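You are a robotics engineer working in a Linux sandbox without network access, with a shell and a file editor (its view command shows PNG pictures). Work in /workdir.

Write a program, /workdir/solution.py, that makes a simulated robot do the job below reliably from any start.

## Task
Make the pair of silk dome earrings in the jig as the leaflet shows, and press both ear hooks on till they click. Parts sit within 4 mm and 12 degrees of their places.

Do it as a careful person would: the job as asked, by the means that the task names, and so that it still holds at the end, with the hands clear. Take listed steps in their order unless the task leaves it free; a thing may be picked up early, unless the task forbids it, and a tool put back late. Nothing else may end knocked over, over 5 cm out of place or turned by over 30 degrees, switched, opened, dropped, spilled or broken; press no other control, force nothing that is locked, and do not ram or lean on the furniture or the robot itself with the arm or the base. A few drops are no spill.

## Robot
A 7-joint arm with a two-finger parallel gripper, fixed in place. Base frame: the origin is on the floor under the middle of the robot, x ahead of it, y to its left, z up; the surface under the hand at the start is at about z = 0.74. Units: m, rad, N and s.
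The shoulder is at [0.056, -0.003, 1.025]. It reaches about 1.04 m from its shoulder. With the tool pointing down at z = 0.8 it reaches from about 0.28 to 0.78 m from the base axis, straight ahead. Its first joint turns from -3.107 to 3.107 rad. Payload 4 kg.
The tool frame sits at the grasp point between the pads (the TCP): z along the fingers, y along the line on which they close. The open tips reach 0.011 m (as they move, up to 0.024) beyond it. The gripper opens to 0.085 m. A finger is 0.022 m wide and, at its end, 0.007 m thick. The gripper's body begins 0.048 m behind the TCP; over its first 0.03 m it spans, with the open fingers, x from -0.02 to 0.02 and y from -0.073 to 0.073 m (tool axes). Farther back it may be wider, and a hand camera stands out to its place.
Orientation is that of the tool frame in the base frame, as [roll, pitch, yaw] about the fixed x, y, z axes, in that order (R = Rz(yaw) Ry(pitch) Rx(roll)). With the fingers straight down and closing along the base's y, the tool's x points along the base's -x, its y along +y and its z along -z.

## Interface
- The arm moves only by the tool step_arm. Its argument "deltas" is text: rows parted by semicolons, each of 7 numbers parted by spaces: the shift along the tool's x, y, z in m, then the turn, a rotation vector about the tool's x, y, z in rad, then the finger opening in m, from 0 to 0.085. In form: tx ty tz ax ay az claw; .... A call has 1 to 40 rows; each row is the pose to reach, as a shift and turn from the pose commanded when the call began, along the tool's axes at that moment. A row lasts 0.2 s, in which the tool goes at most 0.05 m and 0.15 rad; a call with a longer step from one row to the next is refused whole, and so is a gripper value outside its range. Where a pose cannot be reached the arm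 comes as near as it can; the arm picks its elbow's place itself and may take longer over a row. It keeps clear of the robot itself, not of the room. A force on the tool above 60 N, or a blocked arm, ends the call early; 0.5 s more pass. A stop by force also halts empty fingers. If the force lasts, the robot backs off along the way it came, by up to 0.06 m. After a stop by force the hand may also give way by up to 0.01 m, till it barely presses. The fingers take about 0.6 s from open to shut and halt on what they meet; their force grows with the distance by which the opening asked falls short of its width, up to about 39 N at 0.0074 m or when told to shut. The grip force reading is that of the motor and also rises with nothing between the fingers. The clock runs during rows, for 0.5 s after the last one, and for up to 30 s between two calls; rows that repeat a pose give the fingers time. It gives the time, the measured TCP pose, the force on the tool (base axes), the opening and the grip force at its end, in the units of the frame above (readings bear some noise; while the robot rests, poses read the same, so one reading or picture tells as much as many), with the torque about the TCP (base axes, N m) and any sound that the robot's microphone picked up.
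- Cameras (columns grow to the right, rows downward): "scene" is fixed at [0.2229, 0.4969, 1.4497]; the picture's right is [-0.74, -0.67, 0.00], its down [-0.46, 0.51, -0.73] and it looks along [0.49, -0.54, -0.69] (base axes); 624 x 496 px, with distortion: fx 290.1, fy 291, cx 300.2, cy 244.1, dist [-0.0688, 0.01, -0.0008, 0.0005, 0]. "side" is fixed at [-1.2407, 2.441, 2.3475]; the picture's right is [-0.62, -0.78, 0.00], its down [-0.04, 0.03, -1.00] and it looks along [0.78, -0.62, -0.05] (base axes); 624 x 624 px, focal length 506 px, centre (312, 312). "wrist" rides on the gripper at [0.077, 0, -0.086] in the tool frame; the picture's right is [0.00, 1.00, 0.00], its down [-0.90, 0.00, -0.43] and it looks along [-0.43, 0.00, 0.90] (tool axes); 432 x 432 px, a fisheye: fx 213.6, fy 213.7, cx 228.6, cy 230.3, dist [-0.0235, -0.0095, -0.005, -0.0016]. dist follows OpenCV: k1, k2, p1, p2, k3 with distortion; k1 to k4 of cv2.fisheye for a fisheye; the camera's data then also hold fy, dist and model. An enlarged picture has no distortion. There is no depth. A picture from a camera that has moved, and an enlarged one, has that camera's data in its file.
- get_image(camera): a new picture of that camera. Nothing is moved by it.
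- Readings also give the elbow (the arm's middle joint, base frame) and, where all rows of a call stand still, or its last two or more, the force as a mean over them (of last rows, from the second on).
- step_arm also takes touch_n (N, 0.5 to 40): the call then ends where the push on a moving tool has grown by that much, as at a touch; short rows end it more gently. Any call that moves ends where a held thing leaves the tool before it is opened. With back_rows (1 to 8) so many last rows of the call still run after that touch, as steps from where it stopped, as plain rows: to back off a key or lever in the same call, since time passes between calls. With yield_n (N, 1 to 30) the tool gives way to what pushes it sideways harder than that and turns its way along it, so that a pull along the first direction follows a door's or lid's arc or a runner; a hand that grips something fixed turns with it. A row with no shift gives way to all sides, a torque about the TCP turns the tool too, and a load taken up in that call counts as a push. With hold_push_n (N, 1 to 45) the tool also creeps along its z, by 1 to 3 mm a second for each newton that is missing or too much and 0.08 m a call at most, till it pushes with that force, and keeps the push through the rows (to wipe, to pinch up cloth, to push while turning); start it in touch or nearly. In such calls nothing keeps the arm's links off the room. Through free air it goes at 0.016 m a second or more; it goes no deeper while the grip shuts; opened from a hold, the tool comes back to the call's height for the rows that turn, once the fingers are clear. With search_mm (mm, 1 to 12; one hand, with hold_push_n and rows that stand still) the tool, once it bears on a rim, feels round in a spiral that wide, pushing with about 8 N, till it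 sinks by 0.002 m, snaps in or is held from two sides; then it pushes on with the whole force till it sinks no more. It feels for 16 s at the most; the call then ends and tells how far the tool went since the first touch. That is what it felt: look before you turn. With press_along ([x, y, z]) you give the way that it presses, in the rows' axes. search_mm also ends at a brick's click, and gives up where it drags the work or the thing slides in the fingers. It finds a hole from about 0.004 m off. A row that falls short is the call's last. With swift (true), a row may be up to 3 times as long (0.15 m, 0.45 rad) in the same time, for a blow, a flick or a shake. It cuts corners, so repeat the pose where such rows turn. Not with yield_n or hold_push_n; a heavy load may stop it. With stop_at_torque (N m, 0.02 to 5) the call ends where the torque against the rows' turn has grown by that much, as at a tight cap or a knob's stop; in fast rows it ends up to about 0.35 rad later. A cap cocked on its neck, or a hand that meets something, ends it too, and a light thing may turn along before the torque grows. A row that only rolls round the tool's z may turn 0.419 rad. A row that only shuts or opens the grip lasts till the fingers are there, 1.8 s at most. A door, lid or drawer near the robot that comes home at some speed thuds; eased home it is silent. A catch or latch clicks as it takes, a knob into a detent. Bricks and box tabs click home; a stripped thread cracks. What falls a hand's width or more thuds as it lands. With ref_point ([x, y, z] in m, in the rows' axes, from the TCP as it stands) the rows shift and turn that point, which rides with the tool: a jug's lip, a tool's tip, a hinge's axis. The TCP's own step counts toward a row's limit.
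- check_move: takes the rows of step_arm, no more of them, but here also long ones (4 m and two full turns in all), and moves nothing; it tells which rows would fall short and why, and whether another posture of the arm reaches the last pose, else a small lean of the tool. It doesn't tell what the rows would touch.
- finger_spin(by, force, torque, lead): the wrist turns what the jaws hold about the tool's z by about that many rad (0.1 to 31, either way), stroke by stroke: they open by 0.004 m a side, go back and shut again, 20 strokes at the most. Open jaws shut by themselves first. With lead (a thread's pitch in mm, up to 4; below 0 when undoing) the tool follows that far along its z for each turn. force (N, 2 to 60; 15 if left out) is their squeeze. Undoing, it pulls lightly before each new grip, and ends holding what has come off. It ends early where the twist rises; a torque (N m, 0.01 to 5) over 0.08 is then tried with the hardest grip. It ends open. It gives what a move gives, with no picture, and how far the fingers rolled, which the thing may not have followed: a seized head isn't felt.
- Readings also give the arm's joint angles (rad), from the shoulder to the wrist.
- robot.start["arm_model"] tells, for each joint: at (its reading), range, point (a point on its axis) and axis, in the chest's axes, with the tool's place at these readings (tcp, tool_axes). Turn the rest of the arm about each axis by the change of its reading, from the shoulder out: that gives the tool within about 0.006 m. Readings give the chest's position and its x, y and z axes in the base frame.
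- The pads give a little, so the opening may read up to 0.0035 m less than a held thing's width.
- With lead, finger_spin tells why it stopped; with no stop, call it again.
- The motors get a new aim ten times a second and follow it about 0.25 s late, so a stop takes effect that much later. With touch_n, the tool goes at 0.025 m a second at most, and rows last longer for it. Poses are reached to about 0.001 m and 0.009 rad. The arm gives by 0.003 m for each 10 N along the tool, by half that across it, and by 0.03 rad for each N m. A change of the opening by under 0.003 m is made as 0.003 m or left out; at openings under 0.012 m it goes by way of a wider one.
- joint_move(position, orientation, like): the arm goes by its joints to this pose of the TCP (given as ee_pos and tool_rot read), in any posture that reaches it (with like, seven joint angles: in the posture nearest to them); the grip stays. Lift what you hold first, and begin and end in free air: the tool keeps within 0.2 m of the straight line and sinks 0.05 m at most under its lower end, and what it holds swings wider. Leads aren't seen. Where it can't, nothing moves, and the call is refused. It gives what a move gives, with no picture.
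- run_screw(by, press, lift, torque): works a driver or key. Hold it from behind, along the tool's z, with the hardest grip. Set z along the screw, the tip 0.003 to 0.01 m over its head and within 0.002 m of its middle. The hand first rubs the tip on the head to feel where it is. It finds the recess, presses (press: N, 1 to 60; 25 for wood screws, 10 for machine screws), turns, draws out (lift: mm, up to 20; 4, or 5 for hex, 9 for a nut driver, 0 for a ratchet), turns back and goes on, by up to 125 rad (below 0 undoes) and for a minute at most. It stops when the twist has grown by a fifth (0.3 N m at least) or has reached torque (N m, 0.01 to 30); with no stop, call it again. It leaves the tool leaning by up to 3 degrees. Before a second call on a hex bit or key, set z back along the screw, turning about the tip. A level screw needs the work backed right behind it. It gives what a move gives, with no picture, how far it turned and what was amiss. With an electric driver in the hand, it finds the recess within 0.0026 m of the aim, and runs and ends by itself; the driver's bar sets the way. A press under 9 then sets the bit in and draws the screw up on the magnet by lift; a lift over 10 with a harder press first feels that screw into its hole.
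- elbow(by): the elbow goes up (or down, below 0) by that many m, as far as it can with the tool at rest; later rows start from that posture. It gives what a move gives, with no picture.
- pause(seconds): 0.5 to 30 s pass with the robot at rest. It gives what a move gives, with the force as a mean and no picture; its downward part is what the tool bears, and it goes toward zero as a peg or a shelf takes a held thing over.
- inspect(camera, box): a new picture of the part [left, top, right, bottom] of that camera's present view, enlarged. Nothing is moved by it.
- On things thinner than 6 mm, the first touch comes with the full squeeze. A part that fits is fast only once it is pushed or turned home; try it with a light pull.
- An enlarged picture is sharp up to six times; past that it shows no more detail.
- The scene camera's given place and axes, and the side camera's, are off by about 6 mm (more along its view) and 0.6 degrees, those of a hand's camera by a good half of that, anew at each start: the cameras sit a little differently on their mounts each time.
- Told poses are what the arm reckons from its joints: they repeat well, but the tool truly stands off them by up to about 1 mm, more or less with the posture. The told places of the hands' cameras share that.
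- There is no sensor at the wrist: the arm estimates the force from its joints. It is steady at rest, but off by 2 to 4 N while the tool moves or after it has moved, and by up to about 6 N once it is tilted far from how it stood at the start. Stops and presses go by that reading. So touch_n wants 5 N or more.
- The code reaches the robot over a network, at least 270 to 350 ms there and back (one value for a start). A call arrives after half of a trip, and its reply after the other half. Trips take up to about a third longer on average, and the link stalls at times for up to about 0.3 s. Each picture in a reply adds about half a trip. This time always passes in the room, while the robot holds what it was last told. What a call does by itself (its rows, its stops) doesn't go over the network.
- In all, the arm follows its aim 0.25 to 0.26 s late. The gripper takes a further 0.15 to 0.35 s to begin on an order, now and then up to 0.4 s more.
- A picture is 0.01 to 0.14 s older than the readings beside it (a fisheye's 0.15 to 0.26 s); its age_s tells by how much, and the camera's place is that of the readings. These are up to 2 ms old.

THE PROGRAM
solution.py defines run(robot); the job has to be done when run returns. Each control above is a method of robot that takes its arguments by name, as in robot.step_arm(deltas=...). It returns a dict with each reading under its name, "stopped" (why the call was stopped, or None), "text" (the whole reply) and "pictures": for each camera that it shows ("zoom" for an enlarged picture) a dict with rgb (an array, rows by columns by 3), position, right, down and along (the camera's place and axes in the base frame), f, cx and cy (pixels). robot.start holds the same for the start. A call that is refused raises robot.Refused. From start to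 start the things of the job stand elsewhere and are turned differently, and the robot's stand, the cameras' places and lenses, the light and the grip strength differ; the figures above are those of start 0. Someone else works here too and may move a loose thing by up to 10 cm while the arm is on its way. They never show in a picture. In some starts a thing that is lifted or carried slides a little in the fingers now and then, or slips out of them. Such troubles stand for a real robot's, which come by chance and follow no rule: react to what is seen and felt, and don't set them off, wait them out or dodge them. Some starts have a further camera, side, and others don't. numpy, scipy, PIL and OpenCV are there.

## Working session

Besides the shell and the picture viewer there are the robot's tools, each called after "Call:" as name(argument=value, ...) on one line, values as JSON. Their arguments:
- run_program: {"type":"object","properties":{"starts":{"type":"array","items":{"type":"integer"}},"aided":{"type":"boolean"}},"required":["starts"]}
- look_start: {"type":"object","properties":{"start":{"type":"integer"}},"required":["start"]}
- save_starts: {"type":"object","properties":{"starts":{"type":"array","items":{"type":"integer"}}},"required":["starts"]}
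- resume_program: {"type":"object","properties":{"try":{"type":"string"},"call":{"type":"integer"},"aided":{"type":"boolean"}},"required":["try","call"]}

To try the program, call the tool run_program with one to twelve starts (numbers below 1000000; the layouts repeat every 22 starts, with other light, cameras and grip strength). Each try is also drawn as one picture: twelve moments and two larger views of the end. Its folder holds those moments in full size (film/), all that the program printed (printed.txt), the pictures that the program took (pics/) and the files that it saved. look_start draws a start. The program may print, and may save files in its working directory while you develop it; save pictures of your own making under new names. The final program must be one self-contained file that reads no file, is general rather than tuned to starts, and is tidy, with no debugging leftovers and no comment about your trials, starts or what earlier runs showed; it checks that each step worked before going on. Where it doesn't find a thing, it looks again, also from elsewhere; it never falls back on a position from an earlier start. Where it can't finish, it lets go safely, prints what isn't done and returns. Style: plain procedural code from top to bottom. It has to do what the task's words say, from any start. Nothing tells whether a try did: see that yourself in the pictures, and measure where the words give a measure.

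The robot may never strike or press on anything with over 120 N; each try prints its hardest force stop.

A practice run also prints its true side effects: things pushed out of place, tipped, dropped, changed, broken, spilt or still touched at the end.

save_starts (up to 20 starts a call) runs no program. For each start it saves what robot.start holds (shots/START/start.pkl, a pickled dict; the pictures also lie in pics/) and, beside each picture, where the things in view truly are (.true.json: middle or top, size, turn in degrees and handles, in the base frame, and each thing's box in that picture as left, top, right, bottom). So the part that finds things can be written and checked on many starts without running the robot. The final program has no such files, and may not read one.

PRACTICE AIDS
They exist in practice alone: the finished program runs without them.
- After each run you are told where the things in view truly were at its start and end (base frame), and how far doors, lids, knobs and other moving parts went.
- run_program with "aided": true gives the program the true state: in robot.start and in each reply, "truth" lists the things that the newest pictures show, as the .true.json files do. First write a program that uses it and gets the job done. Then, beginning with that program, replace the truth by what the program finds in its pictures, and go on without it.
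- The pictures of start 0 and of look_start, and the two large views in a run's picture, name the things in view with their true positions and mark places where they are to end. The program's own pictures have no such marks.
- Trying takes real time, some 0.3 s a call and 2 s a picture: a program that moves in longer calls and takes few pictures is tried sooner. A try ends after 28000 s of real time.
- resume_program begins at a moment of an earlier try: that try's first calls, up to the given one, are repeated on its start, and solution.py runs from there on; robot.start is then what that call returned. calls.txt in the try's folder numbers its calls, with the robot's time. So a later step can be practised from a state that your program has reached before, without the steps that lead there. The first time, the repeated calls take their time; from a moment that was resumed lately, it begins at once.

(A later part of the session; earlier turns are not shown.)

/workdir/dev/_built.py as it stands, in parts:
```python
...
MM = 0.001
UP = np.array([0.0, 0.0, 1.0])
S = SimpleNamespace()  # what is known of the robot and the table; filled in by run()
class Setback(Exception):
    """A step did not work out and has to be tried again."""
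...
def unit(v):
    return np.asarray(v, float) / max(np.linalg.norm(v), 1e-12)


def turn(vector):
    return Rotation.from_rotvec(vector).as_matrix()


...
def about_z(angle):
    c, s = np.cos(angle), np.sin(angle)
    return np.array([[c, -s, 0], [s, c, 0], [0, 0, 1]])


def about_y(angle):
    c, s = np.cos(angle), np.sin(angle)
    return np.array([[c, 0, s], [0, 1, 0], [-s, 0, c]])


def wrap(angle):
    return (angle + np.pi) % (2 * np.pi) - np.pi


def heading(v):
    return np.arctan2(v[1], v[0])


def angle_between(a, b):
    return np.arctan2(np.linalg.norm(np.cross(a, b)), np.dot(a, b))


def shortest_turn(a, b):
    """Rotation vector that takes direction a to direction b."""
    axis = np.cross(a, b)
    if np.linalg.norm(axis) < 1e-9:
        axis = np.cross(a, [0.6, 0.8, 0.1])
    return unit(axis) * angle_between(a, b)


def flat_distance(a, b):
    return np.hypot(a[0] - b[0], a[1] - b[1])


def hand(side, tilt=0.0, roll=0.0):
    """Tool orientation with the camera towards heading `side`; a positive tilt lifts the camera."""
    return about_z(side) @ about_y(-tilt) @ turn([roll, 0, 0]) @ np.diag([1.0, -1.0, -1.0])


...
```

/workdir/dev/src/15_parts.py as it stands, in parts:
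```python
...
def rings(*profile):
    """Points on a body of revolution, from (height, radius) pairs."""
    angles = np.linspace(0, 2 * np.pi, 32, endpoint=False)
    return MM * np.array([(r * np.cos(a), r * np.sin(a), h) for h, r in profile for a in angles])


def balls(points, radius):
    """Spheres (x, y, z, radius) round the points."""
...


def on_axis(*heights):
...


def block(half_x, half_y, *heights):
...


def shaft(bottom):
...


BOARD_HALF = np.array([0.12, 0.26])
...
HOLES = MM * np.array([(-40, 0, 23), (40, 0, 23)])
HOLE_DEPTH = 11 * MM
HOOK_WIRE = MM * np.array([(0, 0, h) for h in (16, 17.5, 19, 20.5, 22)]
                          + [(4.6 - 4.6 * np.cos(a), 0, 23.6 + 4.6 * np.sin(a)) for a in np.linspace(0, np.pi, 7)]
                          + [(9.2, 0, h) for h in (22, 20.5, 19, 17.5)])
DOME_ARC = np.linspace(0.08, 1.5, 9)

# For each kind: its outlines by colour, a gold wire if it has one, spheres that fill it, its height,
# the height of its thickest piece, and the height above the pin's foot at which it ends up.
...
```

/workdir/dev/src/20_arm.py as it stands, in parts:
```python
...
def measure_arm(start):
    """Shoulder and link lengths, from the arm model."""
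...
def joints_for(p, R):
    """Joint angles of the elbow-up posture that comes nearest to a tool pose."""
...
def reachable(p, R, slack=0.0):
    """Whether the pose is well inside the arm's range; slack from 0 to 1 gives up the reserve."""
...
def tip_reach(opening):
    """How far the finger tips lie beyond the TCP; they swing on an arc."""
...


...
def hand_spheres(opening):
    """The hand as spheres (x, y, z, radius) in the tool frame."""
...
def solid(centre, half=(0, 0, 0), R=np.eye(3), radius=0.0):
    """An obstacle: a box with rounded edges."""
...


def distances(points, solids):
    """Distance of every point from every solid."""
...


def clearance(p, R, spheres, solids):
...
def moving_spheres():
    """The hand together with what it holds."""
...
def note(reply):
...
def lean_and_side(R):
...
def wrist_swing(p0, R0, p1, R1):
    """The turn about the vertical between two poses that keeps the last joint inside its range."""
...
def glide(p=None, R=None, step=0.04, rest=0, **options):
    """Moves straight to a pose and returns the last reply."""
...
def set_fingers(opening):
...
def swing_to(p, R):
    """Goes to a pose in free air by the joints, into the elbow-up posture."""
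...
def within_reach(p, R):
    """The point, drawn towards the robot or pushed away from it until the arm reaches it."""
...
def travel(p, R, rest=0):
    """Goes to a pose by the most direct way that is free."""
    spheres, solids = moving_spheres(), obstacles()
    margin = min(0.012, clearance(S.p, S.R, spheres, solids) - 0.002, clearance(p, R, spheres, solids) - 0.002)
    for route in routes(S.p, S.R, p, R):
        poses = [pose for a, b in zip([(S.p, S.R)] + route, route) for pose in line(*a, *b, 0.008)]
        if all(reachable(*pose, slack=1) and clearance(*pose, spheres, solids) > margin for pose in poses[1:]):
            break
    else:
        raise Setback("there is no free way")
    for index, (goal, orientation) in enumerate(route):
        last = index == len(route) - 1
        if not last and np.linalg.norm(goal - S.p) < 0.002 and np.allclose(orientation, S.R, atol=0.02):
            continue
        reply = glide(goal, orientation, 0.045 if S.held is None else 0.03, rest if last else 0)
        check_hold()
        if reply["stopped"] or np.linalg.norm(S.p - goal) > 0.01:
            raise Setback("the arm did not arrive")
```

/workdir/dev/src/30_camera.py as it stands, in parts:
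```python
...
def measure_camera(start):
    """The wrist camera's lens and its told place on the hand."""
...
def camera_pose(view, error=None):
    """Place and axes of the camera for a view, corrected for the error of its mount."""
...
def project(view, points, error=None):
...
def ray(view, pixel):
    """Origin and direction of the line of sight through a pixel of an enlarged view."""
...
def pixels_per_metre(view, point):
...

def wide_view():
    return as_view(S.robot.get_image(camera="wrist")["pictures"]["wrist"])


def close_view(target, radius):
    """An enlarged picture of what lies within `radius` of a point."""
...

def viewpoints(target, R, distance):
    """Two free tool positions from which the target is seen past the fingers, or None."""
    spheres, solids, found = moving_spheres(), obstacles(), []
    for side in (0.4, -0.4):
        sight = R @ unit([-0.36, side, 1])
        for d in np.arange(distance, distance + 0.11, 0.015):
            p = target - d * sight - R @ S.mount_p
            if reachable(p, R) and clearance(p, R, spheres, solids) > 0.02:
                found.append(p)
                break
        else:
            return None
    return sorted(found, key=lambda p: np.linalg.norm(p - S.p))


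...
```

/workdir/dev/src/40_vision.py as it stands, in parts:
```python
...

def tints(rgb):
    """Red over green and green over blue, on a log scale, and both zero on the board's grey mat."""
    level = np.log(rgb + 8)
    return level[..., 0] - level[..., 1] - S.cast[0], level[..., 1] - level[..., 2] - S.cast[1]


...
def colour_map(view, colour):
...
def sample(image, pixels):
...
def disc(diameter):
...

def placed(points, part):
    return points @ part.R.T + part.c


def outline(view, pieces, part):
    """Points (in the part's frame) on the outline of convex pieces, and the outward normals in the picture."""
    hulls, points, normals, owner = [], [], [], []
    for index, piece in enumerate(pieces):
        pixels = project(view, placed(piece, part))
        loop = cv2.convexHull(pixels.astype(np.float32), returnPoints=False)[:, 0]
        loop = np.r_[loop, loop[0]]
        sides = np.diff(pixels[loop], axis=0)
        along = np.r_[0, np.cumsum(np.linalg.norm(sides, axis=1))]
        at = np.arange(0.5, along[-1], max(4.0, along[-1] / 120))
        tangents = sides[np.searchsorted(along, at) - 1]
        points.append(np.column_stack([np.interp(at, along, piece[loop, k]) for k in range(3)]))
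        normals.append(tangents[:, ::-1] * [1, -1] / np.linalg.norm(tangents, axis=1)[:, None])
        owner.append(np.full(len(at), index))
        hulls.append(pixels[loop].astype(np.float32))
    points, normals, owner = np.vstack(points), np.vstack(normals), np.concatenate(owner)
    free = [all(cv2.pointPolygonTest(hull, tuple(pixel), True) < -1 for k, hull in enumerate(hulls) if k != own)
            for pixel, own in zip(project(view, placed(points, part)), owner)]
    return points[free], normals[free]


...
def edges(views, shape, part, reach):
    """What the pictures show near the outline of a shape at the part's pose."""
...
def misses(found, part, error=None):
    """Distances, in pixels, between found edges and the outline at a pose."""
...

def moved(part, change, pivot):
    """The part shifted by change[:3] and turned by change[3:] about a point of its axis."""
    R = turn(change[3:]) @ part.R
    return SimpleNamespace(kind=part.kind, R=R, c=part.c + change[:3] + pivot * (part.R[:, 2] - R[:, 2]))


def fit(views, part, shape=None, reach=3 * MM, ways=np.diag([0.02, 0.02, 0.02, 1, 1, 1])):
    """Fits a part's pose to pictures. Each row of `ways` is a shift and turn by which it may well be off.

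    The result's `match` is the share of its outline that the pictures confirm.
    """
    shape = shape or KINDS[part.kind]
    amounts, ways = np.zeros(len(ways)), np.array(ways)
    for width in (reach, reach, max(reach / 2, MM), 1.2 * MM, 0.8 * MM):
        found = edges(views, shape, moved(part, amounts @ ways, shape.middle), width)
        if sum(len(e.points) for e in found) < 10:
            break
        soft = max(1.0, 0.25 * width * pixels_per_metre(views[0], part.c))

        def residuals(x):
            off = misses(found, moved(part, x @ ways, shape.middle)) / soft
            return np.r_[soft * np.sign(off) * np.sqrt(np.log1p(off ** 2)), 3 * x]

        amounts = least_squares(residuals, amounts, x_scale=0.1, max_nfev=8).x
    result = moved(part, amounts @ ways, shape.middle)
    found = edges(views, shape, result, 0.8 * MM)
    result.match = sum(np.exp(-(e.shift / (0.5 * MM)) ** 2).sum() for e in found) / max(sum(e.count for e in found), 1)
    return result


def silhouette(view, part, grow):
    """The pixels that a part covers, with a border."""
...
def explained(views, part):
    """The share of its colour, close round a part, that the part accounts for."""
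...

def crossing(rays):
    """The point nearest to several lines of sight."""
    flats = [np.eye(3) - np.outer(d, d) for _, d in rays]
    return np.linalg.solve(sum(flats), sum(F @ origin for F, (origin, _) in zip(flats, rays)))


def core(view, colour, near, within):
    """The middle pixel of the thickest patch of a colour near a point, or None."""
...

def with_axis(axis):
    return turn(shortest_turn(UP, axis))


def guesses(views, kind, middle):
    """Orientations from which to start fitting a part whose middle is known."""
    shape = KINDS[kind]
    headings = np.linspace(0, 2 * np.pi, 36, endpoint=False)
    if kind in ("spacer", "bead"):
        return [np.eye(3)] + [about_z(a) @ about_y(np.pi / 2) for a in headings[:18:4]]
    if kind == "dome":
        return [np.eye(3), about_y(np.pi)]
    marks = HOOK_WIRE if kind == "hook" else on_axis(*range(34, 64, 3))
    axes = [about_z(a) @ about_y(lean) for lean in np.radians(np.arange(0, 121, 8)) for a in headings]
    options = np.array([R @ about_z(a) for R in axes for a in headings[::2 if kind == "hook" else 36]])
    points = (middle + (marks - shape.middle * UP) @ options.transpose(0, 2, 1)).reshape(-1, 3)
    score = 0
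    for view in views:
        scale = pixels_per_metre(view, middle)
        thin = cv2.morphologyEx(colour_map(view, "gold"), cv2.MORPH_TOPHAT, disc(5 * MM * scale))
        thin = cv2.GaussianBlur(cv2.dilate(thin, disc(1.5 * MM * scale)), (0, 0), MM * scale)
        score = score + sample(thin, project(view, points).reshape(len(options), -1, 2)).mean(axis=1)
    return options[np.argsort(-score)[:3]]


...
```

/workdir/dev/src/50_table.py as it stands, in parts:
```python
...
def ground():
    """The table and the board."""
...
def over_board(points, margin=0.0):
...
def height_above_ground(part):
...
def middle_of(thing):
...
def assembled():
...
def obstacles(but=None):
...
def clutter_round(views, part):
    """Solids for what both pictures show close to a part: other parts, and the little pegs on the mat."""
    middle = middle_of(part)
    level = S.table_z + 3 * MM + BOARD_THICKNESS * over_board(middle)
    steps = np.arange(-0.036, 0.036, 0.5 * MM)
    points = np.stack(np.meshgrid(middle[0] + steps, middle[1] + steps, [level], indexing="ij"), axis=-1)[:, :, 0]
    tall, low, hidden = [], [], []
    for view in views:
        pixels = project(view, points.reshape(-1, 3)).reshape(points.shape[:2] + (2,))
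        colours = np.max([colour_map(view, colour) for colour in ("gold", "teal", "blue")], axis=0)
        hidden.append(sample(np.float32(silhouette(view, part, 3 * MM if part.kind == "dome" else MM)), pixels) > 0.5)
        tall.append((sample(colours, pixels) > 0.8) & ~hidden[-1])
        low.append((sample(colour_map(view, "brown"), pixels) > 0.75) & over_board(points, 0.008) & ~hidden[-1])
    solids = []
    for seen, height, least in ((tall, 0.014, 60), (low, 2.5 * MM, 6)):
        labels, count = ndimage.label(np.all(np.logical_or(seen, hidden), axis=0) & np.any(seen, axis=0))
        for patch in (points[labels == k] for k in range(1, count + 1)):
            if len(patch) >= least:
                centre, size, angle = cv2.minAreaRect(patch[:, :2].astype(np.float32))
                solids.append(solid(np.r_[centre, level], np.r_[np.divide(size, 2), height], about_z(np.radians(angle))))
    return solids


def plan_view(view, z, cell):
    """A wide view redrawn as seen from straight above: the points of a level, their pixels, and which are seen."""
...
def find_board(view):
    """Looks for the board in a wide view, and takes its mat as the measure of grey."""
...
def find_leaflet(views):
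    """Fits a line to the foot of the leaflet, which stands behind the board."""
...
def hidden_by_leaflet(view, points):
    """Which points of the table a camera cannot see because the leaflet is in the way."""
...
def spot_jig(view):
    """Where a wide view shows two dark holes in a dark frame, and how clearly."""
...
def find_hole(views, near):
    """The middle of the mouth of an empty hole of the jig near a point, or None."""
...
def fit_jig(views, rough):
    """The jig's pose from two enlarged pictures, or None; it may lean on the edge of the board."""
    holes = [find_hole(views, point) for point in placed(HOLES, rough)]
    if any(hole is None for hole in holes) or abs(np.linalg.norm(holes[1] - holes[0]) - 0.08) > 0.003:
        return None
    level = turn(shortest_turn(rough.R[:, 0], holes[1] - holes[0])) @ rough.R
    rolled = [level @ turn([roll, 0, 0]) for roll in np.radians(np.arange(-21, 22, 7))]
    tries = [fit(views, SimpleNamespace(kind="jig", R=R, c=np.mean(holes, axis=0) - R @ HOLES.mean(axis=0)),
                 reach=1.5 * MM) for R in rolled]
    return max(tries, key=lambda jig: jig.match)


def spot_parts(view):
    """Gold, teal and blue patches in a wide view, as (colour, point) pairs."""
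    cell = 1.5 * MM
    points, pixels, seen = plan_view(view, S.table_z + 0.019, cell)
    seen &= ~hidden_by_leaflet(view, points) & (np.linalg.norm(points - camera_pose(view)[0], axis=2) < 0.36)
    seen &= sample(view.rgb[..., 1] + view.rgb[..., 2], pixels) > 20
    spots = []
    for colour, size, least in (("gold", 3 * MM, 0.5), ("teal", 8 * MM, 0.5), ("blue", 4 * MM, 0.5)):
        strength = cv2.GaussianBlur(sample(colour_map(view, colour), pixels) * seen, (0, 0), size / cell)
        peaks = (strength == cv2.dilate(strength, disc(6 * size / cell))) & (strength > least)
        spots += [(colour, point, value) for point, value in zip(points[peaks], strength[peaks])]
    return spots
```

```bash
cd /workdir && python - <<'EOF'
s=open('/workdir/dev/src/15_parts.py').read()
s=s[:s.index('# For each kind')]+'''

def grip(height, width, depth, squeeze):
    """Where a thing is held, its width there, how far the tips reach past that, and the opening to ask for."""
    return SimpleNamespace(height=height * MM, width=width * MM, depth=depth * MM, squeeze=squeeze * MM)


# For each kind: its height, the height of its thickest piece, its seat above the pin's foot, its grip,
# its outlines by colour, its gold wire if it has one, and spheres that fill it.
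KINDS = {
    "jig": SimpleNamespace(
        colour="light", height=23 * MM, middle=11.5 * MM, seat=None, grip=grip(7, 64, 5, 0), wire=None,
        outlines=[("light", [block(70, 27.2, 23)]), ("light", [block(70, 27.2, 13.5, 23)]),
                  ("dark", [block(74.8, 31.5, 1, 13.5)]), ("dark", [rings((0, 4.3)) + hole for hole in HOLES])],
        spheres=balls(np.vstack([block(x, y, 6, 17) for x in (14, 41, 69) for y in (9, 26)]), 6)),
    "pin": SimpleNamespace(
        colour="gold", height=64 * MM, middle=24 * MM, seat=0.0, grip=grip(26, 8.2, 7, 0), wire=None,
        outlines=[("gold", [rings((16.5, 3), (29.7, 4)), shaft(29.7)])],
        spheres=np.vstack([balls(on_axis(4.4, 11, 19, 26), 4.4), balls(on_axis(34, 41, 48, 55, 62.5), 1.5)])),
    "dome": SimpleNamespace(
        colour="teal", height=20.3 * MM, middle=9 * MM, seat=13 * MM, grip=grip(5, 36, 3.6, 29), wire=rings((18.1, 8.6)),
        outlines=[("teal", [rings(*zip(3 + 17.3 * np.sin(DOME_ARC), 17.75 * np.cos(DOME_ARC)))])],
        spheres=np.vstack([balls(on_axis(10.2), 10.2), balls(rings((11, 6.5))[2::4], 7.3), balls(rings((6, 12))[::4], 6)])),
    "spacer": SimpleNamespace(
        colour="gold", height=8 * MM, middle=4 * MM, seat=33 * MM, grip=grip(4, 13.7, 2.7, 6), wire=None,
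        outlines=[("studded", [rings((0, 5.3), (3, 6.4), (5.5, 6.4), (8, 6.1))])],
        spheres=balls(rings((4, 3))[::4], 4)),
    "bead": SimpleNamespace(
        colour="blue", height=14 * MM, middle=7 * MM, seat=41 * MM, grip=grip(7, 16.5, 5.5, 11), wire=None,
        outlines=[("blue", [rings((0, 5), (1.2, 7), (3.5, 8), (7, 8.4), (10.5, 8), (12.8, 7), (14, 5))])],
        spheres=balls(rings((7, 1.4))[::4], 7)),
    "hook": SimpleNamespace(
        colour="gold", height=29 * MM, middle=6.5 * MM, seat=55 * MM, grip=grip(6.2, 13, 4.5, 0), wire=HOOK_WIRE,
        outlines=[("gold", [rings((0, 4.9), (1.5, 6.25), (10.6, 6.25), (13.5, 3))])],
        spheres=np.vstack([balls(on_axis(6.3), 6.3), balls(HOOK_WIRE[1::2], 0.6)])),
}
ORDER = ("pin", "dome", "spacer", "bead", "hook")
REVERSIBLE = ("spacer", "bead")
FINGER_GAP = 9 * MM


def pose(kind, c, R):
    return SimpleNamespace(kind=kind, c=c, R=R)


def placed(points, part):
    return points @ part.R.T + part.c


def with_axis(axis):
    """A frame whose z is the axis and whose y is level."""
    return about_z(heading(axis)) @ about_y(angle_between(axis, UP))


def reversed_part(part):
    return pose(part.kind, placed(KINDS[part.kind].height * UP, part), part.R @ about_y(np.pi))


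def moved(part, change, pivot):
    """The part shifted by change[:3] and turned by change[3:] about the point of its axis at height `pivot`."""
    R = turn(change[3:]) @ part.R
    return pose(part.kind, part.c + change[:3] + pivot * (part.R[:, 2] - R[:, 2]), R)


def in_tool(part, p, R):
    return pose(part.kind, R.T @ (part.c - p), R.T @ part.R)


def in_room(held):
    return pose(held.kind, S.p + S.R @ held.c, S.R @ held.R)
'''
open('/workdir/dev/src/15_parts.py','w').write(s)

s=open('/workdir/dev/src/40_vision.py').read()
def cut(s,a,b): return s[:s.index(a)]+s[s.index(b):]
s=cut(s,'def placed','def outline'); s=cut(s,'def moved','def fit('); s=cut(s,'def with_axis','def guesses')
s=s[:s.index('def guesses')]+'''def wire_guesses(views, kind, middle):
    """Orientations of a pin or a hook at which its thin piece falls on something thin and gold."""
    marks = HOOK_WIRE if kind == "hook" else on_axis(*range(34, 64, 3))
    headings = np.linspace(0, 2 * np.pi, 36, endpoint=False)
    axes = [about_z(a) @ about_y(lean) for lean in np.radians(np.arange(0, 121, 8)) for a in headings]
    options = np.array([R @ about_z(a) for R in axes for a in headings[::2 if kind == "hook" else 36]])
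    points = (middle + (marks - KINDS[kind].middle * UP) @ options.transpose(0, 2, 1)).reshape(-1, 3)
    score = 0
    for view in views:
        scale = pixels_per_metre(view, middle)
        thin = cv2.morphologyEx(colour_map(view, "gold"), cv2.MORPH_TOPHAT, disc(5 * MM * scale))
        thin = cv2.GaussianBlur(cv2.dilate(thin, disc(1.5 * MM * scale)), (0, 0), MM * scale)
        score = score + sample(thin, project(view, points).reshape(len(options), -1, 2)).mean(axis=1)
    return options[np.argsort(-score)[[0, 3, 12]]]


def fit_kind(views, kind, middle):
    """The best pose of a kind of part whose thickest piece is at a point."""
    def best(orientations, ways):
        return max((fit(views, pose(kind, middle - KINDS[kind].middle * R[:, 2], R), ways=ways) for R in orientations),
                   key=lambda part: part.match)

    if kind in ("pin", "hook"):
        return best(wire_guesses(views, kind, middle), ANY_WAY)
    headings = np.radians([0, 45, 90, 135])
    if kind == "dome":
        return best([np.eye(3), about_y(np.pi)] + [about_z(2 * a) @ about_y(lean) for a in headings for lean in (0.6, 2.3)], ANY_WAY)
    # A round part most likely stands or lies flat; a leaning pose has to fit clearly better.
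    standing = best([np.eye(3)], ANY_WAY[:3])
    lying = best([about_z(a) @ about_y(np.pi / 2) for a in headings], ANY_WAY[[0, 1, 2, 5]])
    flat = standing if standing.match > lying.match - 0.02 else lying
    leaning = best([flat.R] + [about_z(2 * a) @ about_y(0.7) for a in headings], ANY_WAY)
    return leaning if leaning.match > flat.match + 0.1 else flat


def recognise(views, colour, near, within=0.025):
    """The part of a colour that two pictures show near a point, or None."""
    cores = [core(view, colour, near, within) for view in views]
    if any(pixel is None for pixel in cores):
        return None
    middle = crossing([ray(view, pixel) for view, pixel in zip(views, cores)])
    tries = [fit_kind(views, kind, middle) for kind in ORDER if KINDS[kind].colour == colour]
    return max(tries, key=lambda part: part.match * explained(views, part) ** 2
               - 0.04 * min(abs(height_above_ground(part)) / MM, 4))


def solve_mount(pairs, pins):
    """Finds the error of the camera's mount from pairs of pictures of one pin; returns the misfit left."""
    shape = KINDS["pin"]
    pin = pose("pin", np.mean([own.c for own in pins], axis=0), pins[0].R)
    pins = [pose("pin", own.c, turn(shortest_turn(pin.R[:, 2], own.R[:, 2])) @ pin.R) for own in pins]
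    for _ in range(3):
        found = [e for views, own in zip(pairs, pins) for e in edges(views, shape, own, 1.5 * MM)]

        def residuals(x):
            return np.r_[misses(found, moved(pin, x[:6], 0), x[6:]), x[3:6] @ pin.R[:, 2], x[6:9] / 0.002, x[9:] / 0.003]

        x = least_squares(residuals, np.r_[np.zeros(6), S.mount_error], loss="soft_l1", x_scale=([MM] * 3 + [0.01] * 3) * 2).x
        pin, S.mount_error = moved(pin, x[:6], 0), x[6:]
        pins = [pin] * len(pairs)
    return max(np.linalg.norm(placed(0.04 * UP, fit(views, pin)) - placed(0.04 * UP, pin)) for views in pairs)
'''
s=s.replace("ways=np.diag([0.02, 0.02, 0.02, 1, 1, 1]))","ways=ANY_WAY)")
s=s.replace("def tints(","ANY_WAY = np.diag([0.02, 0.02, 0.02, 1, 1, 1])\n\n\ndef tints(")
s=s.replace('''def crossing(''','''def filled(views, part):
    """The share of a part's silhouette that has its colour."""
    return np.mean([colour_map(view, KINDS[part.kind].colour)[silhouette(view, part, 0)].sum()
                    / (silhouette(view, part, 0).sum() + 1) for view in views])


def crossing(''')
open('/workdir/dev/src/40_vision.py','w').write(s)

s=open('/workdir/dev/src/50_table.py').read()
s=s[:s.index('def spot_parts')]+'''def spot_parts(view):
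    """Gold, teal and blue patches in a wide view: things of which only the colour and a line of sight are known."""
    cell, eye = 1.5 * MM, camera_pose(view)[0]
    points, pixels, seen = plan_view(view, S.table_z + 0.019, cell)
    seen &= ~hidden_by_leaflet(view, points) & (np.linalg.norm(points - eye, axis=2) < 0.36)
    seen &= sample(view.rgb[..., 1] + view.rgb[..., 2], pixels) > 20
    spots = []
    for colour, size in (("gold", 3 * MM), ("teal", 8 * MM), ("blue", 4 * MM)):
        strength = cv2.GaussianBlur(sample(colour_map(view, colour), pixels) * seen, (0, 0), size / cell)
        peaks = (strength == cv2.dilate(strength, disc(6 * size / cell))) & (strength > 0.45)
        spots += [SimpleNamespace(kind=None, colour=colour, c=point, eye=eye) for point in points[peaks]]
    return spots


def same_thing(part, thing):
    """Whether a known part accounts for another part, or for a patch of colour."""
    if thing.kind is not None:
        return np.linalg.norm(middle_of(part) - middle_of(thing)) < 0.008
    shape = KINDS[part.kind]
    aside = np.cross(placed(shape.spheres[:, :3], part) - thing.eye, unit(thing.c - thing.eye))
    return thing.colour == shape.colour and np.min(np.linalg.norm(aside, axis=1) - shape.spheres[:, 3]) < 0.005
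'''
s=s.replace('SimpleNamespace(kind="jig", R=R, c=np.mean(holes, axis=0) - R @ HOLES.mean(axis=0)),\n                 reach','pose("jig", np.mean(holes, axis=0) - R @ HOLES.mean(axis=0), R), reach')
s=s.replace('3 * MM if part.kind == "dome" else MM','(3 if part.kind == "dome" else 1.5) * MM')
open('/workdir/dev/src/50_table.py','w').write(s)

s=open('/workdir/dev/src/30_camera.py').read()
s=s[:s.index('def viewpoints')]+'''def viewpoints(target, R, distance, slant):
    """Two free tool positions from which the target is seen past the fingers, or None."""
    spheres, solids, found = moving_spheres(), obstacles(), []
    for side in (slant, -slant):
        sight = R @ unit([-0.9 * slant, side, 1])
        for d in np.arange(distance, distance + 0.11, 0.012):
            p = target - d * sight - R @ S.mount_p
            if reachable(p, R) and clearance(p, R, spheres, solids) > 0.016:
                found.append(p)
                break
        else:
            return None
    return sorted(found, key=lambda p: np.linalg.norm(p - S.p))


def effort(p, R):
    """How much the hand has to turn to get to a pose."""
    return abs(wrist_swing(S.p, S.R, p, R)) + angle_between(S.R[:, 2], R[:, 2])


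def handy_orientations(target, side):
    """Orientations to look from, the nearest to an upright hand at a heading first."""
    options = [(abs(offset) + 5 * tilt, hand(side + offset, tilt))
               for offset in np.radians(np.arange(-180, 180, 30)) for tilt in (0, 0.3, 0.55)]
    return [R for cost, R in sorted(options, key=lambda o: o[0] + 0.6 * abs(joints_for(target, o[1])[6]))]


def stereo_views(target, radius, distance=0.17, slant=0.4, orientations=None, aside=0.0):
    """Two enlarged pictures of a point from different sides; `aside` turns the hand from its present heading."""
    for R in orientations or handy_orientations(target, lean_and_side(S.R)[1] + aside):
        places = viewpoints(target, R, distance, slant)
        if places:
            views = []
            for p in places:
                travel(p, R, rest=3)
                views.append(close_view(target, radius))
            return views
    raise Setback("there is no place to look from")
'''
open('/workdir/dev/src/30_camera.py','w').write(s)
EOF
cat > dev/src/60_find.py <<'EOF'

# ---------------------------------------------------------------- finding things

def view_from_above(y):
    """A wide view of the whole work place."""
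    p, R = np.array([0.47, y, S.table_z + 0.29]), hand(0, 0.25)
    if S.board is None:
        swing_to(p, R)
        glide(rest=1)
    else:
        travel(p, R, rest=2)
    return wide_view()


def get_bearings():
    """Finds the board, the leaflet and roughly the jig, and then the loose parts."""
    for y in (0, 0.18, -0.18):
        S.overview = view_from_above(y)
        if find_board(S.overview):
            break
    else:
        raise Setback("the board is not to be seen")
    find_leaflet([S.overview])
    S.jig = spot_jig(S.overview)
    survey()


def survey(wide=False):
    """Looks over the board, or with `wide` over all the table within reach, and lists the loose things."""
    rows = [(-0.24, 0.0)] * wide + [(-0.07, 0.0), (0.1, 0.15)]
    columns = np.arange(-2, 3) * 0.2 if wide else np.arange(-1, 2) * 0.2
    if S.p[1] > S.board.c[1]:
        columns = columns[::-1]
    spots, S.survey = [], []
    for row, (ahead, tilt) in enumerate(rows):
        for left in columns[::(-1) ** row]:
            R = hand(0, tilt)
            p = within_reach(S.board.c + S.board.R @ [ahead, left, 0.23] - R @ S.mount_p, R)
            while clearance(p, R, moving_spheres(), obstacles()) < 0.02 and p[2] < S.table_z + 0.25:
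                p = within_reach(p + [-0.01, 0, 0.01], R)
            travel(p, R, rest=2)
            S.survey.append(wide_view())
            spots += spot_parts(S.survey[-1])
    S.loose = [part for part in S.loose if part.kind and any(same_thing(part, spot) for spot in spots)]
    for spot in sorted(spots, key=lambda spot: flat_distance(spot.c, spot.eye)):
        if not any(same_thing(thing, spot) if thing.kind else thing.colour == spot.colour
                   and flat_distance(thing.c, spot.c) < 0.014 for thing in S.loose + assembled()):
            S.loose.append(spot)


def without(things, thing):
    return [other for other in things if other is not thing]


def look_at(thing):
    """Looks closely at a loose thing and puts what it turns out to be in its place; returns that, or None."""
    colour, near = KINDS[thing.kind].colour if thing.kind else thing.colour, middle_of(thing)
    try:
        for aside in (0, 1.6):
            views = stereo_views(near, 0.045, aside=aside)
            part = recognise(views, colour, near)
            if part is not None and part.match > 0.6 or all(core(view, colour, near, 0.025) is None for view in views):
                break
    finally:
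        S.loose = without(S.loose, thing)
    if part is None or part.match < 0.45 or any(same_thing(other, part) for other in assembled()):
        return None
    S.loose = [other for other in S.loose if not same_thing(part, other)] + [part]
    gap = height_above_ground(part)
    if S.calibrated and abs(gap) < 2.5 * MM:
        S.table_z += gap
    if part.kind == "pin" and part.R[2, 2] > 0.9 and abs(gap) < 0.015:
        S.stands = [stand for stand in S.stands if flat_distance(stand, part.c) > 0.02]
        S.stands.append(solid(part.c, [0.016, 0.016, 0.008], S.board.R))
    S.clutter = clutter_round(views, part)
    return part


def find(kind):
    """A loose part of a kind, just measured."""
    for wide in (False, True, None):
        while True:
            options = [thing for thing in S.loose if thing.kind == kind or not thing.kind and thing.colour == KINDS[kind].colour]
            if not options:
                break
            part = look_at(min(options, key=lambda thing: (thing.kind is None, thing.c[0])))
            if part is not None and part.kind == kind:
                return part
        if wide is not None:
            survey(wide)
    raise Setback(f"no {kind} is to be seen")


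def calibrate():
    """Measures how the camera really sits on the hand, by looking at a pin from all round."""
    pin, pairs, pins = find("pin"), [], []
    middle = placed(KINDS["pin"].height / 2 * UP, pin)
    stances = [(-2.1, 0), (-0.9, 0.45), (0.3, -0.3), (1.5, 0.45), (2.1, 0)]
    for side, tilt in stances[::-1 if joints_for(S.p, S.R)[6] < 0 else 1]:
        R = hand(heading(middle) + side, tilt)
        if viewpoints(middle, R, 0.16, 0.4):
            views = stereo_views(middle, 0.035, 0.16, orientations=[R])
            seen = recognise(views, "gold", middle_of(pin))
            if seen is not None and seen.kind == "pin" and seen.match > 0.55:
                pairs.append(views)
                pins.append(seen)
    if len(pairs) < 3 or solve_mount(pairs, pins) > 2.2 * MM:
        S.mount_error = np.zeros(6)
        raise Setback("the camera could not be calibrated")
    gap = height_above_ground(fit([view for views in pairs for view in views], pins[0], reach=0.008))
    S.table_z += gap * (abs(gap) < 0.008)
    find_board(S.overview)
    find_leaflet([S.overview] + S.survey)
    S.calibrated = True


def locate_jig():
    """Measures the jig's pose, first where it was last seen and then wherever a wide view shows it."""
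    for y in (None, 0, 0.18, -0.18):
        rough = S.jig if y is None else spot_jig(view_from_above(y))
        if rough is None:
            continue
        if S.jig is not None and rough.R[:, 0] @ S.jig.R[:, 0] < 0:
            rough.R = rough.R @ about_z(np.pi)
        views = stereo_views(middle_of(rough), 0.1, 0.23, 0.33)
        jig = fit(views, fit(views, rough, reach=0.008)) if assembled() else fit_jig(views, rough)
        if jig is not None and jig.match > 0.35:
            move_jig_in_mind(jig)
            return
    raise Setback("the jig is not to be seen")


def move_jig_in_mind(jig):
    """Takes a new pose of the jig as true, and lets what stands in it go along."""
    for part in assembled():
        own = in_tool(part, S.jig.c, S.jig.R)
        part.c, part.R = placed(own.c, jig), jig.R @ own.R
    S.jig = jig
EOF
cat > dev/src/70_handle.py <<'EOF'

# ---------------------------------------------------------------- taking and holding

def near_solids(point, but=None):
    """The obstacles that the hand could touch while it works at a point."""
    solids = obstacles(but)
    height = solids[:, 2] + np.linalg.norm(solids[:, 3:6], axis=1) + solids[:, 15] - point[2]
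    return solids[distances(point[None], solids)[:, 0] < np.where(height > 0.02, 0.35, 0.11)]


def finger_sweep(width):
    return np.vstack([hand_spheres(width), hand_spheres(min(width + FINGER_GAP * (1 + (width > 0.05)), 0.085))])


def grasp_orientations(part, slants):
    """(cost, part, tool orientation) for closing across a part's axis, with the hand at these slants to it."""
    options = []
    for own in [part] + [reversed_part(part)] * (part.kind in REVERSIBLE):
        base = own.R if part.kind == "jig" else with_axis(own.R[:, 2])
        for spin in np.radians(np.arange(0, 360, 180 if part.kind == "jig" else 15)):
            for slant in np.radians(slants):
                R = base @ hand(spin, slant)
                lean, roll = angle_between(R[:, 2], -UP), abs(R[2, 1])
                wire_in_the_way = part.kind == "hook" and abs(slant) < 0.6 and abs(R[:, 1] @ own.R[:, 0]) > 0.4
                if lean < 0.82 and not wire_in_the_way:
                    options.append((lean + 2 * roll + 0.8 * (slant < 0) + 0.12 * effort(part.c, R), own, R))
    return sorted(options, key=lambda option: option[0])


def reach_in(part, R, offset, spheres, solids):
    """The deepest free grasp with the part `offset` from the middle of the pads, or None."""
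    shape = KINDS[part.kind]
    hold, depth = shape.grip, shape.grip.depth
    for _ in range(3):
        p = placed(hold.height * UP, part) - R @ [offset, 0, tip_reach(hold.width) - depth]
        room = clearance(p, R, spheres, solids)
        if room > 1.2 * MM:
            break
        depth -= (1.3 * MM - room) / -R[2, 2]
        if depth < 1.8 * MM:
            return None
    else:
        return None
    held = in_tool(part, p, R)
    back = max(0.022, 0.008 + np.max(tip_reach(hold.width) - placed(shape.spheres[:, :3], held)[:, 2] + shape.spheres[:, 3]))
    way = [p - d * R[:, 2] for d in np.arange(0.005, back, 0.005)] + [p + 0.015 * UP, p + 0.03 * UP]
    if not all(reachable(q, R, 0.5) for q in (p, way[-3], way[-1])) or min(clearance(q, R, spheres, solids) for q in way) < MM:
        return None
    beside = clearance(p, R, spheres, solids[2:]) if len(solids) > 2 else 1
    cost = (250 * max(min(hold.depth, 0.0045) - depth, 0) + 40 * abs(offset) + 120 * max(0.005 - beside, 0)
            + 0.5 * (not reachable(p, R)))
    return SimpleNamespace(part=part, p=p, R=R, held=held, back=back, cost=cost)


def plan_grasp(part, slants, further_cost):
    """The best grasp of a part, or None. `further_cost` rates a grasp for what follows, and gives None if it won't do."""
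    spheres = finger_sweep(KINDS[part.kind].grip.width)
    solids = np.vstack([ground(), near_solids(middle_of(part), part)[2:]])
    best = None
    for cost, own, R in grasp_orientations(part, slants):
        if best is not None and cost > best.cost:
            break
        if not reachable(middle_of(part) - 0.02 * R[:, 2], R, 1):
            continue
        grasps = [reach_in(own, R, offset * MM, spheres, solids) for offset in (0, 4, -4, 6, -6, 7.5, -7.5)]
        for grasp in sorted(filter(None, grasps), key=lambda grasp: grasp.cost)[:1]:
            grasp.cost += cost
            if best is None or grasp.cost < best.cost:
                more = further_cost(grasp)
                if more is not None and (best is None or grasp.cost + more < best.cost):
                    grasp.cost += more
                    best = grasp
    return best


def check_hold(reply):
    """Raises a setback if what was held is gone."""
    if S.held is not None and (S.width < S.held_width - 0.003 or "left the" in str(reply["stopped"])):
        kind, S.held = S.held.kind, None
        raise Setback(f"the {kind} slipped out")


def look_in_hand(carried=True):
    """Measures the held part's pose in the tool frame anew; returns how far it has shifted."""
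    before, shape = S.held, SimpleNamespace(**vars(KINDS[S.held.kind]))
    squash, across = min(S.width / shape.grip.width, 1) - 1, before.R[1]

    def squeezed(points):
        return points + squash * np.outer(points @ across, across) if before.kind in ("dome", "bead") else points

    shape.outlines = [(colour, [squeezed(piece) for piece in pieces]) for colour, pieces in shape.outlines]
    shape.wire = None if shape.wire is None else squeezed(shape.wire)
    view = close_view(placed(shape.height / 2 * UP, in_room(before)), 0.012 + shape.height / 2)
    view.p, view.R = np.zeros(3), np.eye(3)
    # One picture cannot tell depth: a part sits off along the pads when gripped, and slides downwards when carried.
    visible = unit(np.cross([0, 1, 0], middle_of(before) - camera_pose(view)[0]))
    down = S.R[2] * [1, 0, 1]
    along = unit(visible + 8 * down * (down @ visible)) if carried else np.array([1.0, 0, 0])
    ways = [np.r_[0.01 * along, 0, 0, 0], [0, 0.002, 0, 0, 0, 0], [0, 0, 0, 0, 0.02 if before.kind in REVERSIBLE else 0.3, 0]]
    if before.kind == "hook":
        ways.append(np.r_[0, 0, 0, before.R[:, 2]])
    held = max((fit([view], before, shape, reach, ways) for reach in (2 * MM, 7 * MM)), key=lambda part: part.match)
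    if filled([view], held) < 0.35 or held.match < 0.25:
        raise Setback(f"the {before.kind} is not seen in the fingers")
    S.held = held
    return np.linalg.norm(held.c - before.c)


def take_hold(grasp):
    """Closes the fingers on a part, after a last look at it from just above."""
    part, R, shape = grasp.part, grasp.R, KINDS[grasp.part.kind]
    set_fingers(shape.grip.width + FINGER_GAP * (1 + (part.kind == "jig")))
    travel(grasp.p - grasp.back * R[:, 2], R, rest=3)
    view = close_view(middle_of(part), 0.09 if part.kind == "jig" else 0.03)
    seen = fit([view], part, ways=np.c_[0.005 * R.T[:2], np.zeros((2, 3))])
    if seen.match < 0.3 or np.linalg.norm(seen.c - part.c) > 0.004:
        raise Setback(f"the {part.kind} is no longer where it was")
    p = grasp.p + seen.c - part.c
    glide(p - grasp.back * R[:, 2], R)
    if glide(p, R, step=3 * MM, rest=2, touch_n=6)["stopped"]:
        short = (p - S.p) @ R[:, 2]
        tips = [S.p + S.R @ [0, side * (S.width / 2 + 0.0035), tip_reach(S.width) + 0.005] for side in (1, -1)]
        glide(S.p - 1.2 * MM * R[:, 2], rest=1)
        if short > 1.5 * MM:
            S.bumps += [solid(tip, [0.004, 0.002, 0.004], S.R) for tip in tips]
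            raise Setback(f"the fingers met something beside the {part.kind}")
    set_fingers(shape.grip.squeeze)
    if part.kind != "dome" and abs(S.width - shape.grip.width) > 0.003:
        set_fingers(shape.grip.width + FINGER_GAP)
        raise Setback(f"the fingers did not close on the {part.kind}")
    # Closing puts the part midway between the pads and its axis parallel to them.
    held = in_tool(seen, S.p, S.R)
    square = shortest_turn(held.R[:, 2], held.R[:, 2] * [1, 0, 1])
    S.held = moved(held, np.r_[0, -placed(shape.grip.height * UP, held)[1], 0, square], shape.grip.height)
    S.held_width = S.width
    S.loose = [thing for thing in S.loose if not same_thing(part, thing)]
    S.clutter, S.bumps = [], []


def pick_up(grasp):
    take_hold(grasp)
    if grasp.part.kind == "jig":
        S.jig = None
    else:
        look_in_hand(carried=False)
    check_hold(glide(S.p + 0.03 * UP, step=0.008))


def let_go(rise):
    """Opens the fingers a little and lifts them clear."""
    width, S.held = KINDS[S.held.kind].grip.width, None
    set_fingers(width + FINGER_GAP + 0.003)
    glide(S.p + rise * UP, step=0.012)


def free_spots(half):
    """Places on the table in front of the board with room round them, the most central first."""
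    solids = obstacles()[1:]
    spots = [np.r_[(S.board.c + S.board.R @ [-BOARD_HALF[0] - gap, left, 0])[:2], S.table_z]
             for gap in (0.07, 0.1) for left in np.arange(-0.36, 0.37, 0.02)]
    room = balls(np.array([(0, y, 0.01) for y in np.linspace(-half, half, 7)]), 0)
    return sorted((spot for spot in spots if spot[0] > 0.37 and clearance(spot, S.board.R, room, solids) > 0.062),
                  key=lambda spot: abs(spot[1]))


def set_down(spot, R):
    """Sets the held thing down with its middle over a spot, by touch; returns where it then is."""
    shape = KINDS[S.held.kind]
    load = np.c_[placed(shape.spheres[:, :3], S.held), shape.spheres[:, 3]]
    p = spot + 0.1 * UP - R @ middle_of(S.held)
    p = p - clearance(p, R, np.vstack([load, hand_spheres(S.width)]), ground()) * UP
    travel(p + 0.015 * UP, R)
    check_hold(glide(p - 0.004 * UP, R, step=2 * MM, touch_n=14 if S.held.kind == "jig" else 6))
    thing = in_room(S.held)
    let_go(0.04)
    return thing
EOF
cat > dev/src/80_build.py <<'EOF'

# ---------------------------------------------------------------- the jig

def jig_stands_well():
    """Whether the jig is level, within easy reach, and borne up under both holes."""
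    feet = placed(np.array([(x, y, 0) for x in (-0.052, 0.052) for y in (-0.014, 0.014)]), S.jig)
    borne = over_board(feet).all() or not over_board(feet, -0.018).any()
    return borne and S.jig.R[2, 2] > np.cos(0.04) and 0.36 < np.linalg.norm(S.jig.c[:2]) < 0.67


def ready_jig():
    """Finds the jig; if it leans on the board's edge or hangs over it, sets it flat on the table."""
    locate_jig()
    if not jig_stands_well():
        for thing in list(S.loose):
            if thing.kind in (None, "pin") and flat_distance(thing.c, S.jig.c) < 0.1 and any(thing is t for t in S.loose):
                look_at(thing)
        S.clutter = []
        grasp = plan_grasp(S.jig, (0, 15, -15, 25, -25), lambda grasp: 0)
        if grasp is None:
            raise Setback("the jig cannot be gripped")
        start = S.jig.c
        pick_up(grasp)
        spot = min(free_spots(0.055), key=lambda spot: abs(spot[1] - np.clip(start[1], -0.1, 0.1)), default=None)
        if spot is None:
            raise Setback("there is no room for the jig")
        ends = [S.board.R @ about_z(side) @ S.held.R.T for side in (np.pi / 2, -np.pi / 2)]
        S.jig = set_down(spot, min(ends, key=lambda R: effort(spot, R)))
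        locate_jig()
        if not jig_stands_well():
            raise Setback("the jig does not stand level")
    S.jig_ready = True


# ---------------------------------------------------------------- building an earring

def seat_of(station, kind):
    """The axis on which a part goes on, the point where its foot enters, and the point where that ends up."""
    if kind == "pin":
        mouth = placed(HOLES[station.hole], S.jig)
        return S.jig.R[:, 2], mouth, mouth - HOLE_DEPTH * S.jig.R[:, 2]
    pin = station.parts[0]
    return pin.R[:, 2], placed(KINDS["pin"].height * UP, pin), placed(KINDS[kind].seat * UP, pin)


def plan_placing(held, station):
    """The best tool orientation for putting a held part on, and how far short of its seat the hand must stop."""
    axis, entry, seat = seat_of(station, held.kind)
    spheres, solids = finger_sweep(KINDS[held.kind].grip.width), near_solids(seat)
    best = None
    for spin in np.radians(np.arange(0, 360, 15)):
        R = with_axis(axis) @ about_z(spin) @ held.R.T
        p = seat - R @ held.c
        if not (reachable(p, R) and reachable(p + 0.09 * axis, R)):
            continue
        cost = 0.1 * effort(p, R) + 0.15 * abs(joints_for(p, R)[6]) + 0.3 * abs(joints_for(p, R)[4])
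        for short in np.arange(0, np.linalg.norm(entry - seat) - 0.0045, MM):
            if best is not None and cost + 30 * short > best.cost:
                break
            if min(clearance(p + (short + up) * axis, R, spheres, solids) for up in (0, 0.006, 0.015, 0.03)) > 0:
                best = SimpleNamespace(R=R, short=short, cost=cost + 30 * short)
                break
    return best


def fetch(kind, station):
    """Picks up a part of a kind so that it can be put on; one that lies badly is first laid out afresh."""
    def placing_cost(grasp):
        plan = plan_placing(grasp.held, station)
        return None if plan is None else plan.cost - 0.5

    slants = (0, 15, 30, 45, 50, 57, 65, -15, -30)
    for _ in range(3):
        part = find(kind)
        grasp = plan_grasp(part, slants, placing_cost)
        if grasp is not None:
            pick_up(grasp)
            return
        grasp = plan_grasp(part, range(-165, 181, 15), lambda grasp: 0)
        if grasp is None:
            raise Setback(f"the {kind} cannot be gripped")
        pick_up(grasp)
        lay_out()
    raise Setback(f"the {kind} cannot be gripped the right way")


def lay_out():
    """Sets the held part down on a free spot of the table, turned so that it is easy to take."""
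    spots = free_spots(0.02)
    if not spots:
        raise Setback("there is no free spot")
    spot, axis = spots[0], S.R @ S.held.R[:, 2]
    outward = np.sign(spot[1] - S.jig.c[1]) if S.jig is not None else 1
    turns = [0] if axis[2] > 0.9 else outward * np.array([1.6, 2.1, 1.1, 2.6]) + heading(spot) - heading(axis)
    options = [about_z(angle) @ S.R for angle in list(turns) + [0, np.pi / 2, -np.pi / 2, np.pi]]
    R = next((R for R in options if reachable(spot + 0.02 * UP, R, 0.5)), S.R)
    S.loose.append(set_down(spot, R))


def measure_pin(station, views):
    """Fits the free end of a pin and lets its parts go along; returns whether it was seen."""
    pin, top = station.parts[0], station.parts[-1]
    shape = SimpleNamespace(**vars(KINDS["pin"]))
    shape.middle = shape.height
    if top is not pin:
        shape.outlines = [("gold", [shaft(max(KINDS[top.kind].seat + KINDS[top.kind].height, 0.034) / MM)])]
    ways = np.diag([0.01, 0.01, 0.004, 0.05, 0.05, 0])[:5]
    seen = max((fit(views, pin, shape, reach, ways) for reach in (2.5 * MM, 8 * MM)), key=lambda part: part.match)
    if seen.match < 0.35:
        return False
    for part in station.parts[::-1]:
        own = in_tool(part, pin.c, pin.R)
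        part.c, part.R = placed(own.c, seen), seen.R @ own.R
    return True


def sight_seat(station, R):
    """Measures the hole or the pin's tip with the hand turned as it will be for putting the part on."""
    axis, entry, _ = seat_of(station, S.held.kind)
    upright = handy_orientations(entry, lean_and_side(S.R)[1])
    views = stereo_views(entry - 0.012 * axis * bool(station.parts), 0.026, 0.15, 0.55, [R] + upright)
    if station.parts:
        return measure_pin(station, views)
    mouth = find_hole(views, entry)
    if mouth is not None:
        move_jig_in_mind(fit(views, pose("jig", S.jig.c + mouth - entry, S.jig.R), reach=MM, ways=0.1 * ANY_WAY[:3]))
    return mouth is not None


def put_on(station):
    """Threads the held part on its pin, or stands a pin in its hole, and lets go."""
    kind = S.held.kind
    station.doubt = True
    for offset in (0, 0, 1.8 * MM, -1.8 * MM):
        plan = plan_placing(S.held, station)
        if plan is None or not sight_seat(station, plan.R):
            raise Setback(f"there is no way to put the {kind} on")
        axis, entry, seat = seat_of(station, kind)
        aside = offset * unit(np.cross(axis, plan.R[:, 1]))
        look_in_hand()
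        for _ in range(3):
            R = turn(shortest_turn(plan.R @ S.held.R[:, 2], axis)) @ plan.R
            hover = entry + 0.008 * axis + aside - R @ S.held.c
            travel(hover, R, rest=2)
            if look_in_hand() < 0.5 * MM and np.linalg.norm(np.cross(S.p - hover, axis)) < 0.6 * MM:
                break
        stop = seat + (plan.short if plan.short else -MM) * axis
        reply = glide(stop + aside - R @ S.held.c, R, step=2 * MM, rest=1, touch_n=6)
        threaded = (entry - in_room(S.held).c) @ axis
        check_hold(reply)
        if threaded > 0.004:
            station.expected = in_room(S.held)
            let_go(0.012 + KINDS[kind].height + threaded)
            return
        check_hold(glide(S.p + 0.02 * axis, step=0.006))
    raise Setback(f"the {kind} does not go on")


def seen_on_pin(views, station, kind):
    """The pose of a part of a kind that the pictures show on a station's pin (a pin: in the hole), or None."""
    axis, entry, seat = seat_of(station, kind)
    shape = SimpleNamespace(**vars(KINDS[kind]))
    shape.outlines = [(shape.colour, shape.outlines[0][1])]
    ways = np.diag([0.005, 0.005, 0.01, 0.1, 0.1, kind == "hook"])
    spins = np.radians(np.arange(0, 360, 30 if kind == "hook" else 360))
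    rises = [0.0015] if kind == "hook" else np.arange(0, np.linalg.norm(entry - seat), 0.005)
    part = max((fit(views, pose(kind, seat + rise * axis, with_axis(axis) @ about_z(spin)), shape, ways=ways)
                for rise in rises for spin in spins), key=lambda part: part.match * filled(views, part))
    centred = np.linalg.norm(np.cross(part.c - seat, axis)) < 0.004 and part.R[:, 2] @ axis > np.cos(0.25)
    return part if centred and part.match > 0.35 and filled(views, part) > 0.6 else None


def review(station):
    """Looks at a station and brings the list of its parts up to date."""
    for again in (False, True):
        if again:
            locate_jig()
        target = placed(HOLES[station.hole], S.jig) + (0.035 if len(station.parts) > 2 else 0.022) * UP
        views = stereo_views(target, 0.036, 0.16, 0.55, aside=1.5 * again)
        for kind in ORDER[:len(station.parts) + 1][::-1]:
            level = ORDER.index(kind)
            part = seen_on_pin(views, station, kind)
            if part is not None:
                break
        else:
            level, part = -1, None
        if again or level + 1 >= len(station.parts):
            break
    station.parts = station.parts[:max(level, 0)] + [part] * (part is not None)
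    station.doubt = False


def rise_of(station):
    """How far the top part stands above its seat."""
    top = station.parts[-1]
    axis, _, seat = seat_of(station, top.kind)
    return (top.c - seat) @ axis


def wire_error(station):
    """The turn that would make a hook's wire point along the jig, the same way for both earrings."""
    along = S.jig.R[:, 0] * (-1 if S.jig.R[:, 0] @ S.wire_way < 0 else 1)
    return wrap(heading(along) - heading(station.parts[-1].R[:, 0]))


def press_home(station):
    """Grips the top part from above and pushes it down; a hook is first turned, and pushed until it clicks."""
    part = station.parts[-1]
    axis, rise = part.R[:, 2], rise_of(station)
    spin = turn(axis * wire_error(station)) if part.kind == "hook" else np.eye(3)
    station.parts.pop()
    station.doubt = True
    try:
        grasp = plan_grasp(part, [0], lambda grasp: 0 if reachable(grasp.p, spin @ grasp.R) else None)
    finally:
        station.parts.append(part)
    if grasp is None:
        raise Setback(f"the {part.kind} cannot be gripped to be pressed")
    take_hold(grasp)
    centre = middle_of(in_room(S.held))
    glide(centre + spin @ (S.p - centre), spin @ S.R, rest=1)
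    force = 30 if part.kind == "hook" and not station.clicked else 6
    reply = glide(S.p - (rise + 0.002 + 0.0003 * force) * axis, step=MM, rest=1, touch_n=force)
    station.clicked |= part.kind == "hook" and "click" in reply["text"]
    glide(S.p + 0.0003 * force * axis, step=2 * MM)
    let_go(0.045)


def next_job(station):
    """The stage that a station is at, and what has to be done there; nothing if the earring is finished."""
    count = len(station.parts)
    if station.doubt:
        return 0, review
    if count and rise_of(station) > 2.5 * MM:
        return count - 0.5, press_home
    if count < len(ORDER):
        return count, add_part
    if not station.clicked or abs(wire_error(station)) > np.radians(6):
        return count - 0.5, press_home
    return np.inf, None


def add_part(station):
    fetch(ORDER[len(station.parts)], station)
    put_on(station)


# ---------------------------------------------------------------- the whole job

def back_off():
    """Lifts the hand clear after a setback, and sets down what it still holds."""
    glide(within_reach(S.p + 0.05 * UP, S.R), step=0.015)
    if S.held is not None:
        lay_out()
    set_fingers(0.085)


def attempt(step, *arguments):
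    """Runs a step; after a setback, takes stock of the table and returns what went wrong."""
    try:
        step(*arguments)
        return None
    except (Setback, S.robot.Refused) as setback:
        reason = str(setback)
    for _ in range(3):
        try:
            if S.board is not None:
                back_off()
                survey()
            break
        except (Setback, S.robot.Refused):
            continue
    return reason


def run(robot):
    vars(S).update(robot=robot, table_z=0.74, cast=np.zeros(2), opening=0.085, held=None, board=None, leaflet=None,
                   jig=None, calibrated=False, loose=[], stands=[], clutter=[], bumps=[], wire_way=np.array([0.01, -1, 0]))
    S.stations = [SimpleNamespace(hole=hole, parts=[], doubt=False, clicked=False, tries=0, reason=None) for hole in (0, 1)]
    note(robot.start)
    measure_arm(robot.start)
    measure_camera(robot.start)
    for step in (get_bearings, calibrate, ready_jig):
        reasons = []
        while len(reasons) < 5 and (reason := attempt(step)):
            reasons.append(reason)
        if len(reasons) == 5:
            print(f"Not done: neither earring is begun, because {reasons[-1]}.")
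            return
    while True:
        open_stations = [station for station in S.stations if station.tries < 45 and next_job(station)[1]]
        if not open_stations:
            break
        station = min(open_stations, key=lambda station: next_job(station)[0])
        station.tries += 1
        station.reason = attempt(next_job(station)[1], station) or station.reason
    attempt(view_from_above, 0)
    for station in S.stations:
        if next_job(station)[1]:
            print(f"Not done: earring {station.hole + 1} has {len(station.parts)} of its 5 parts ({station.reason}).")
EOF
sed -i 's/check_hold()/check_hold(reply)/' dev/src/20_arm.py
python - <<'EOF'
s=open('/workdir/dev/src/30_camera.py').read()
s=s.replace('''def wide_view():
    return''','''def wide_view():
    if S.width < 0.08:
        set_fingers(0.085)
    return''')
open('/workdir/dev/src/30_camera.py','w').write(s)
EOF
grep -n "left\|leaves" runs/007_start1/printed.txt | cut -c1-300 | head
```

```text
19:move [ 0.4451 -0.0406  0.8112] err [-0.3 -3.2 -7.3] [ 4. -2. -5.] F [-1.0, -1.8, -0.5] w 0.0 31.8 stop stopped in row 4: the held thing left the tool; the commanded pose is now the measured one q [-0.2  0.6 -0.2  2.   0.2  0.6  1.5] t 67.0
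34:stopped in row 4: the held thing left the tool; the commanded pose is now the measured one
```

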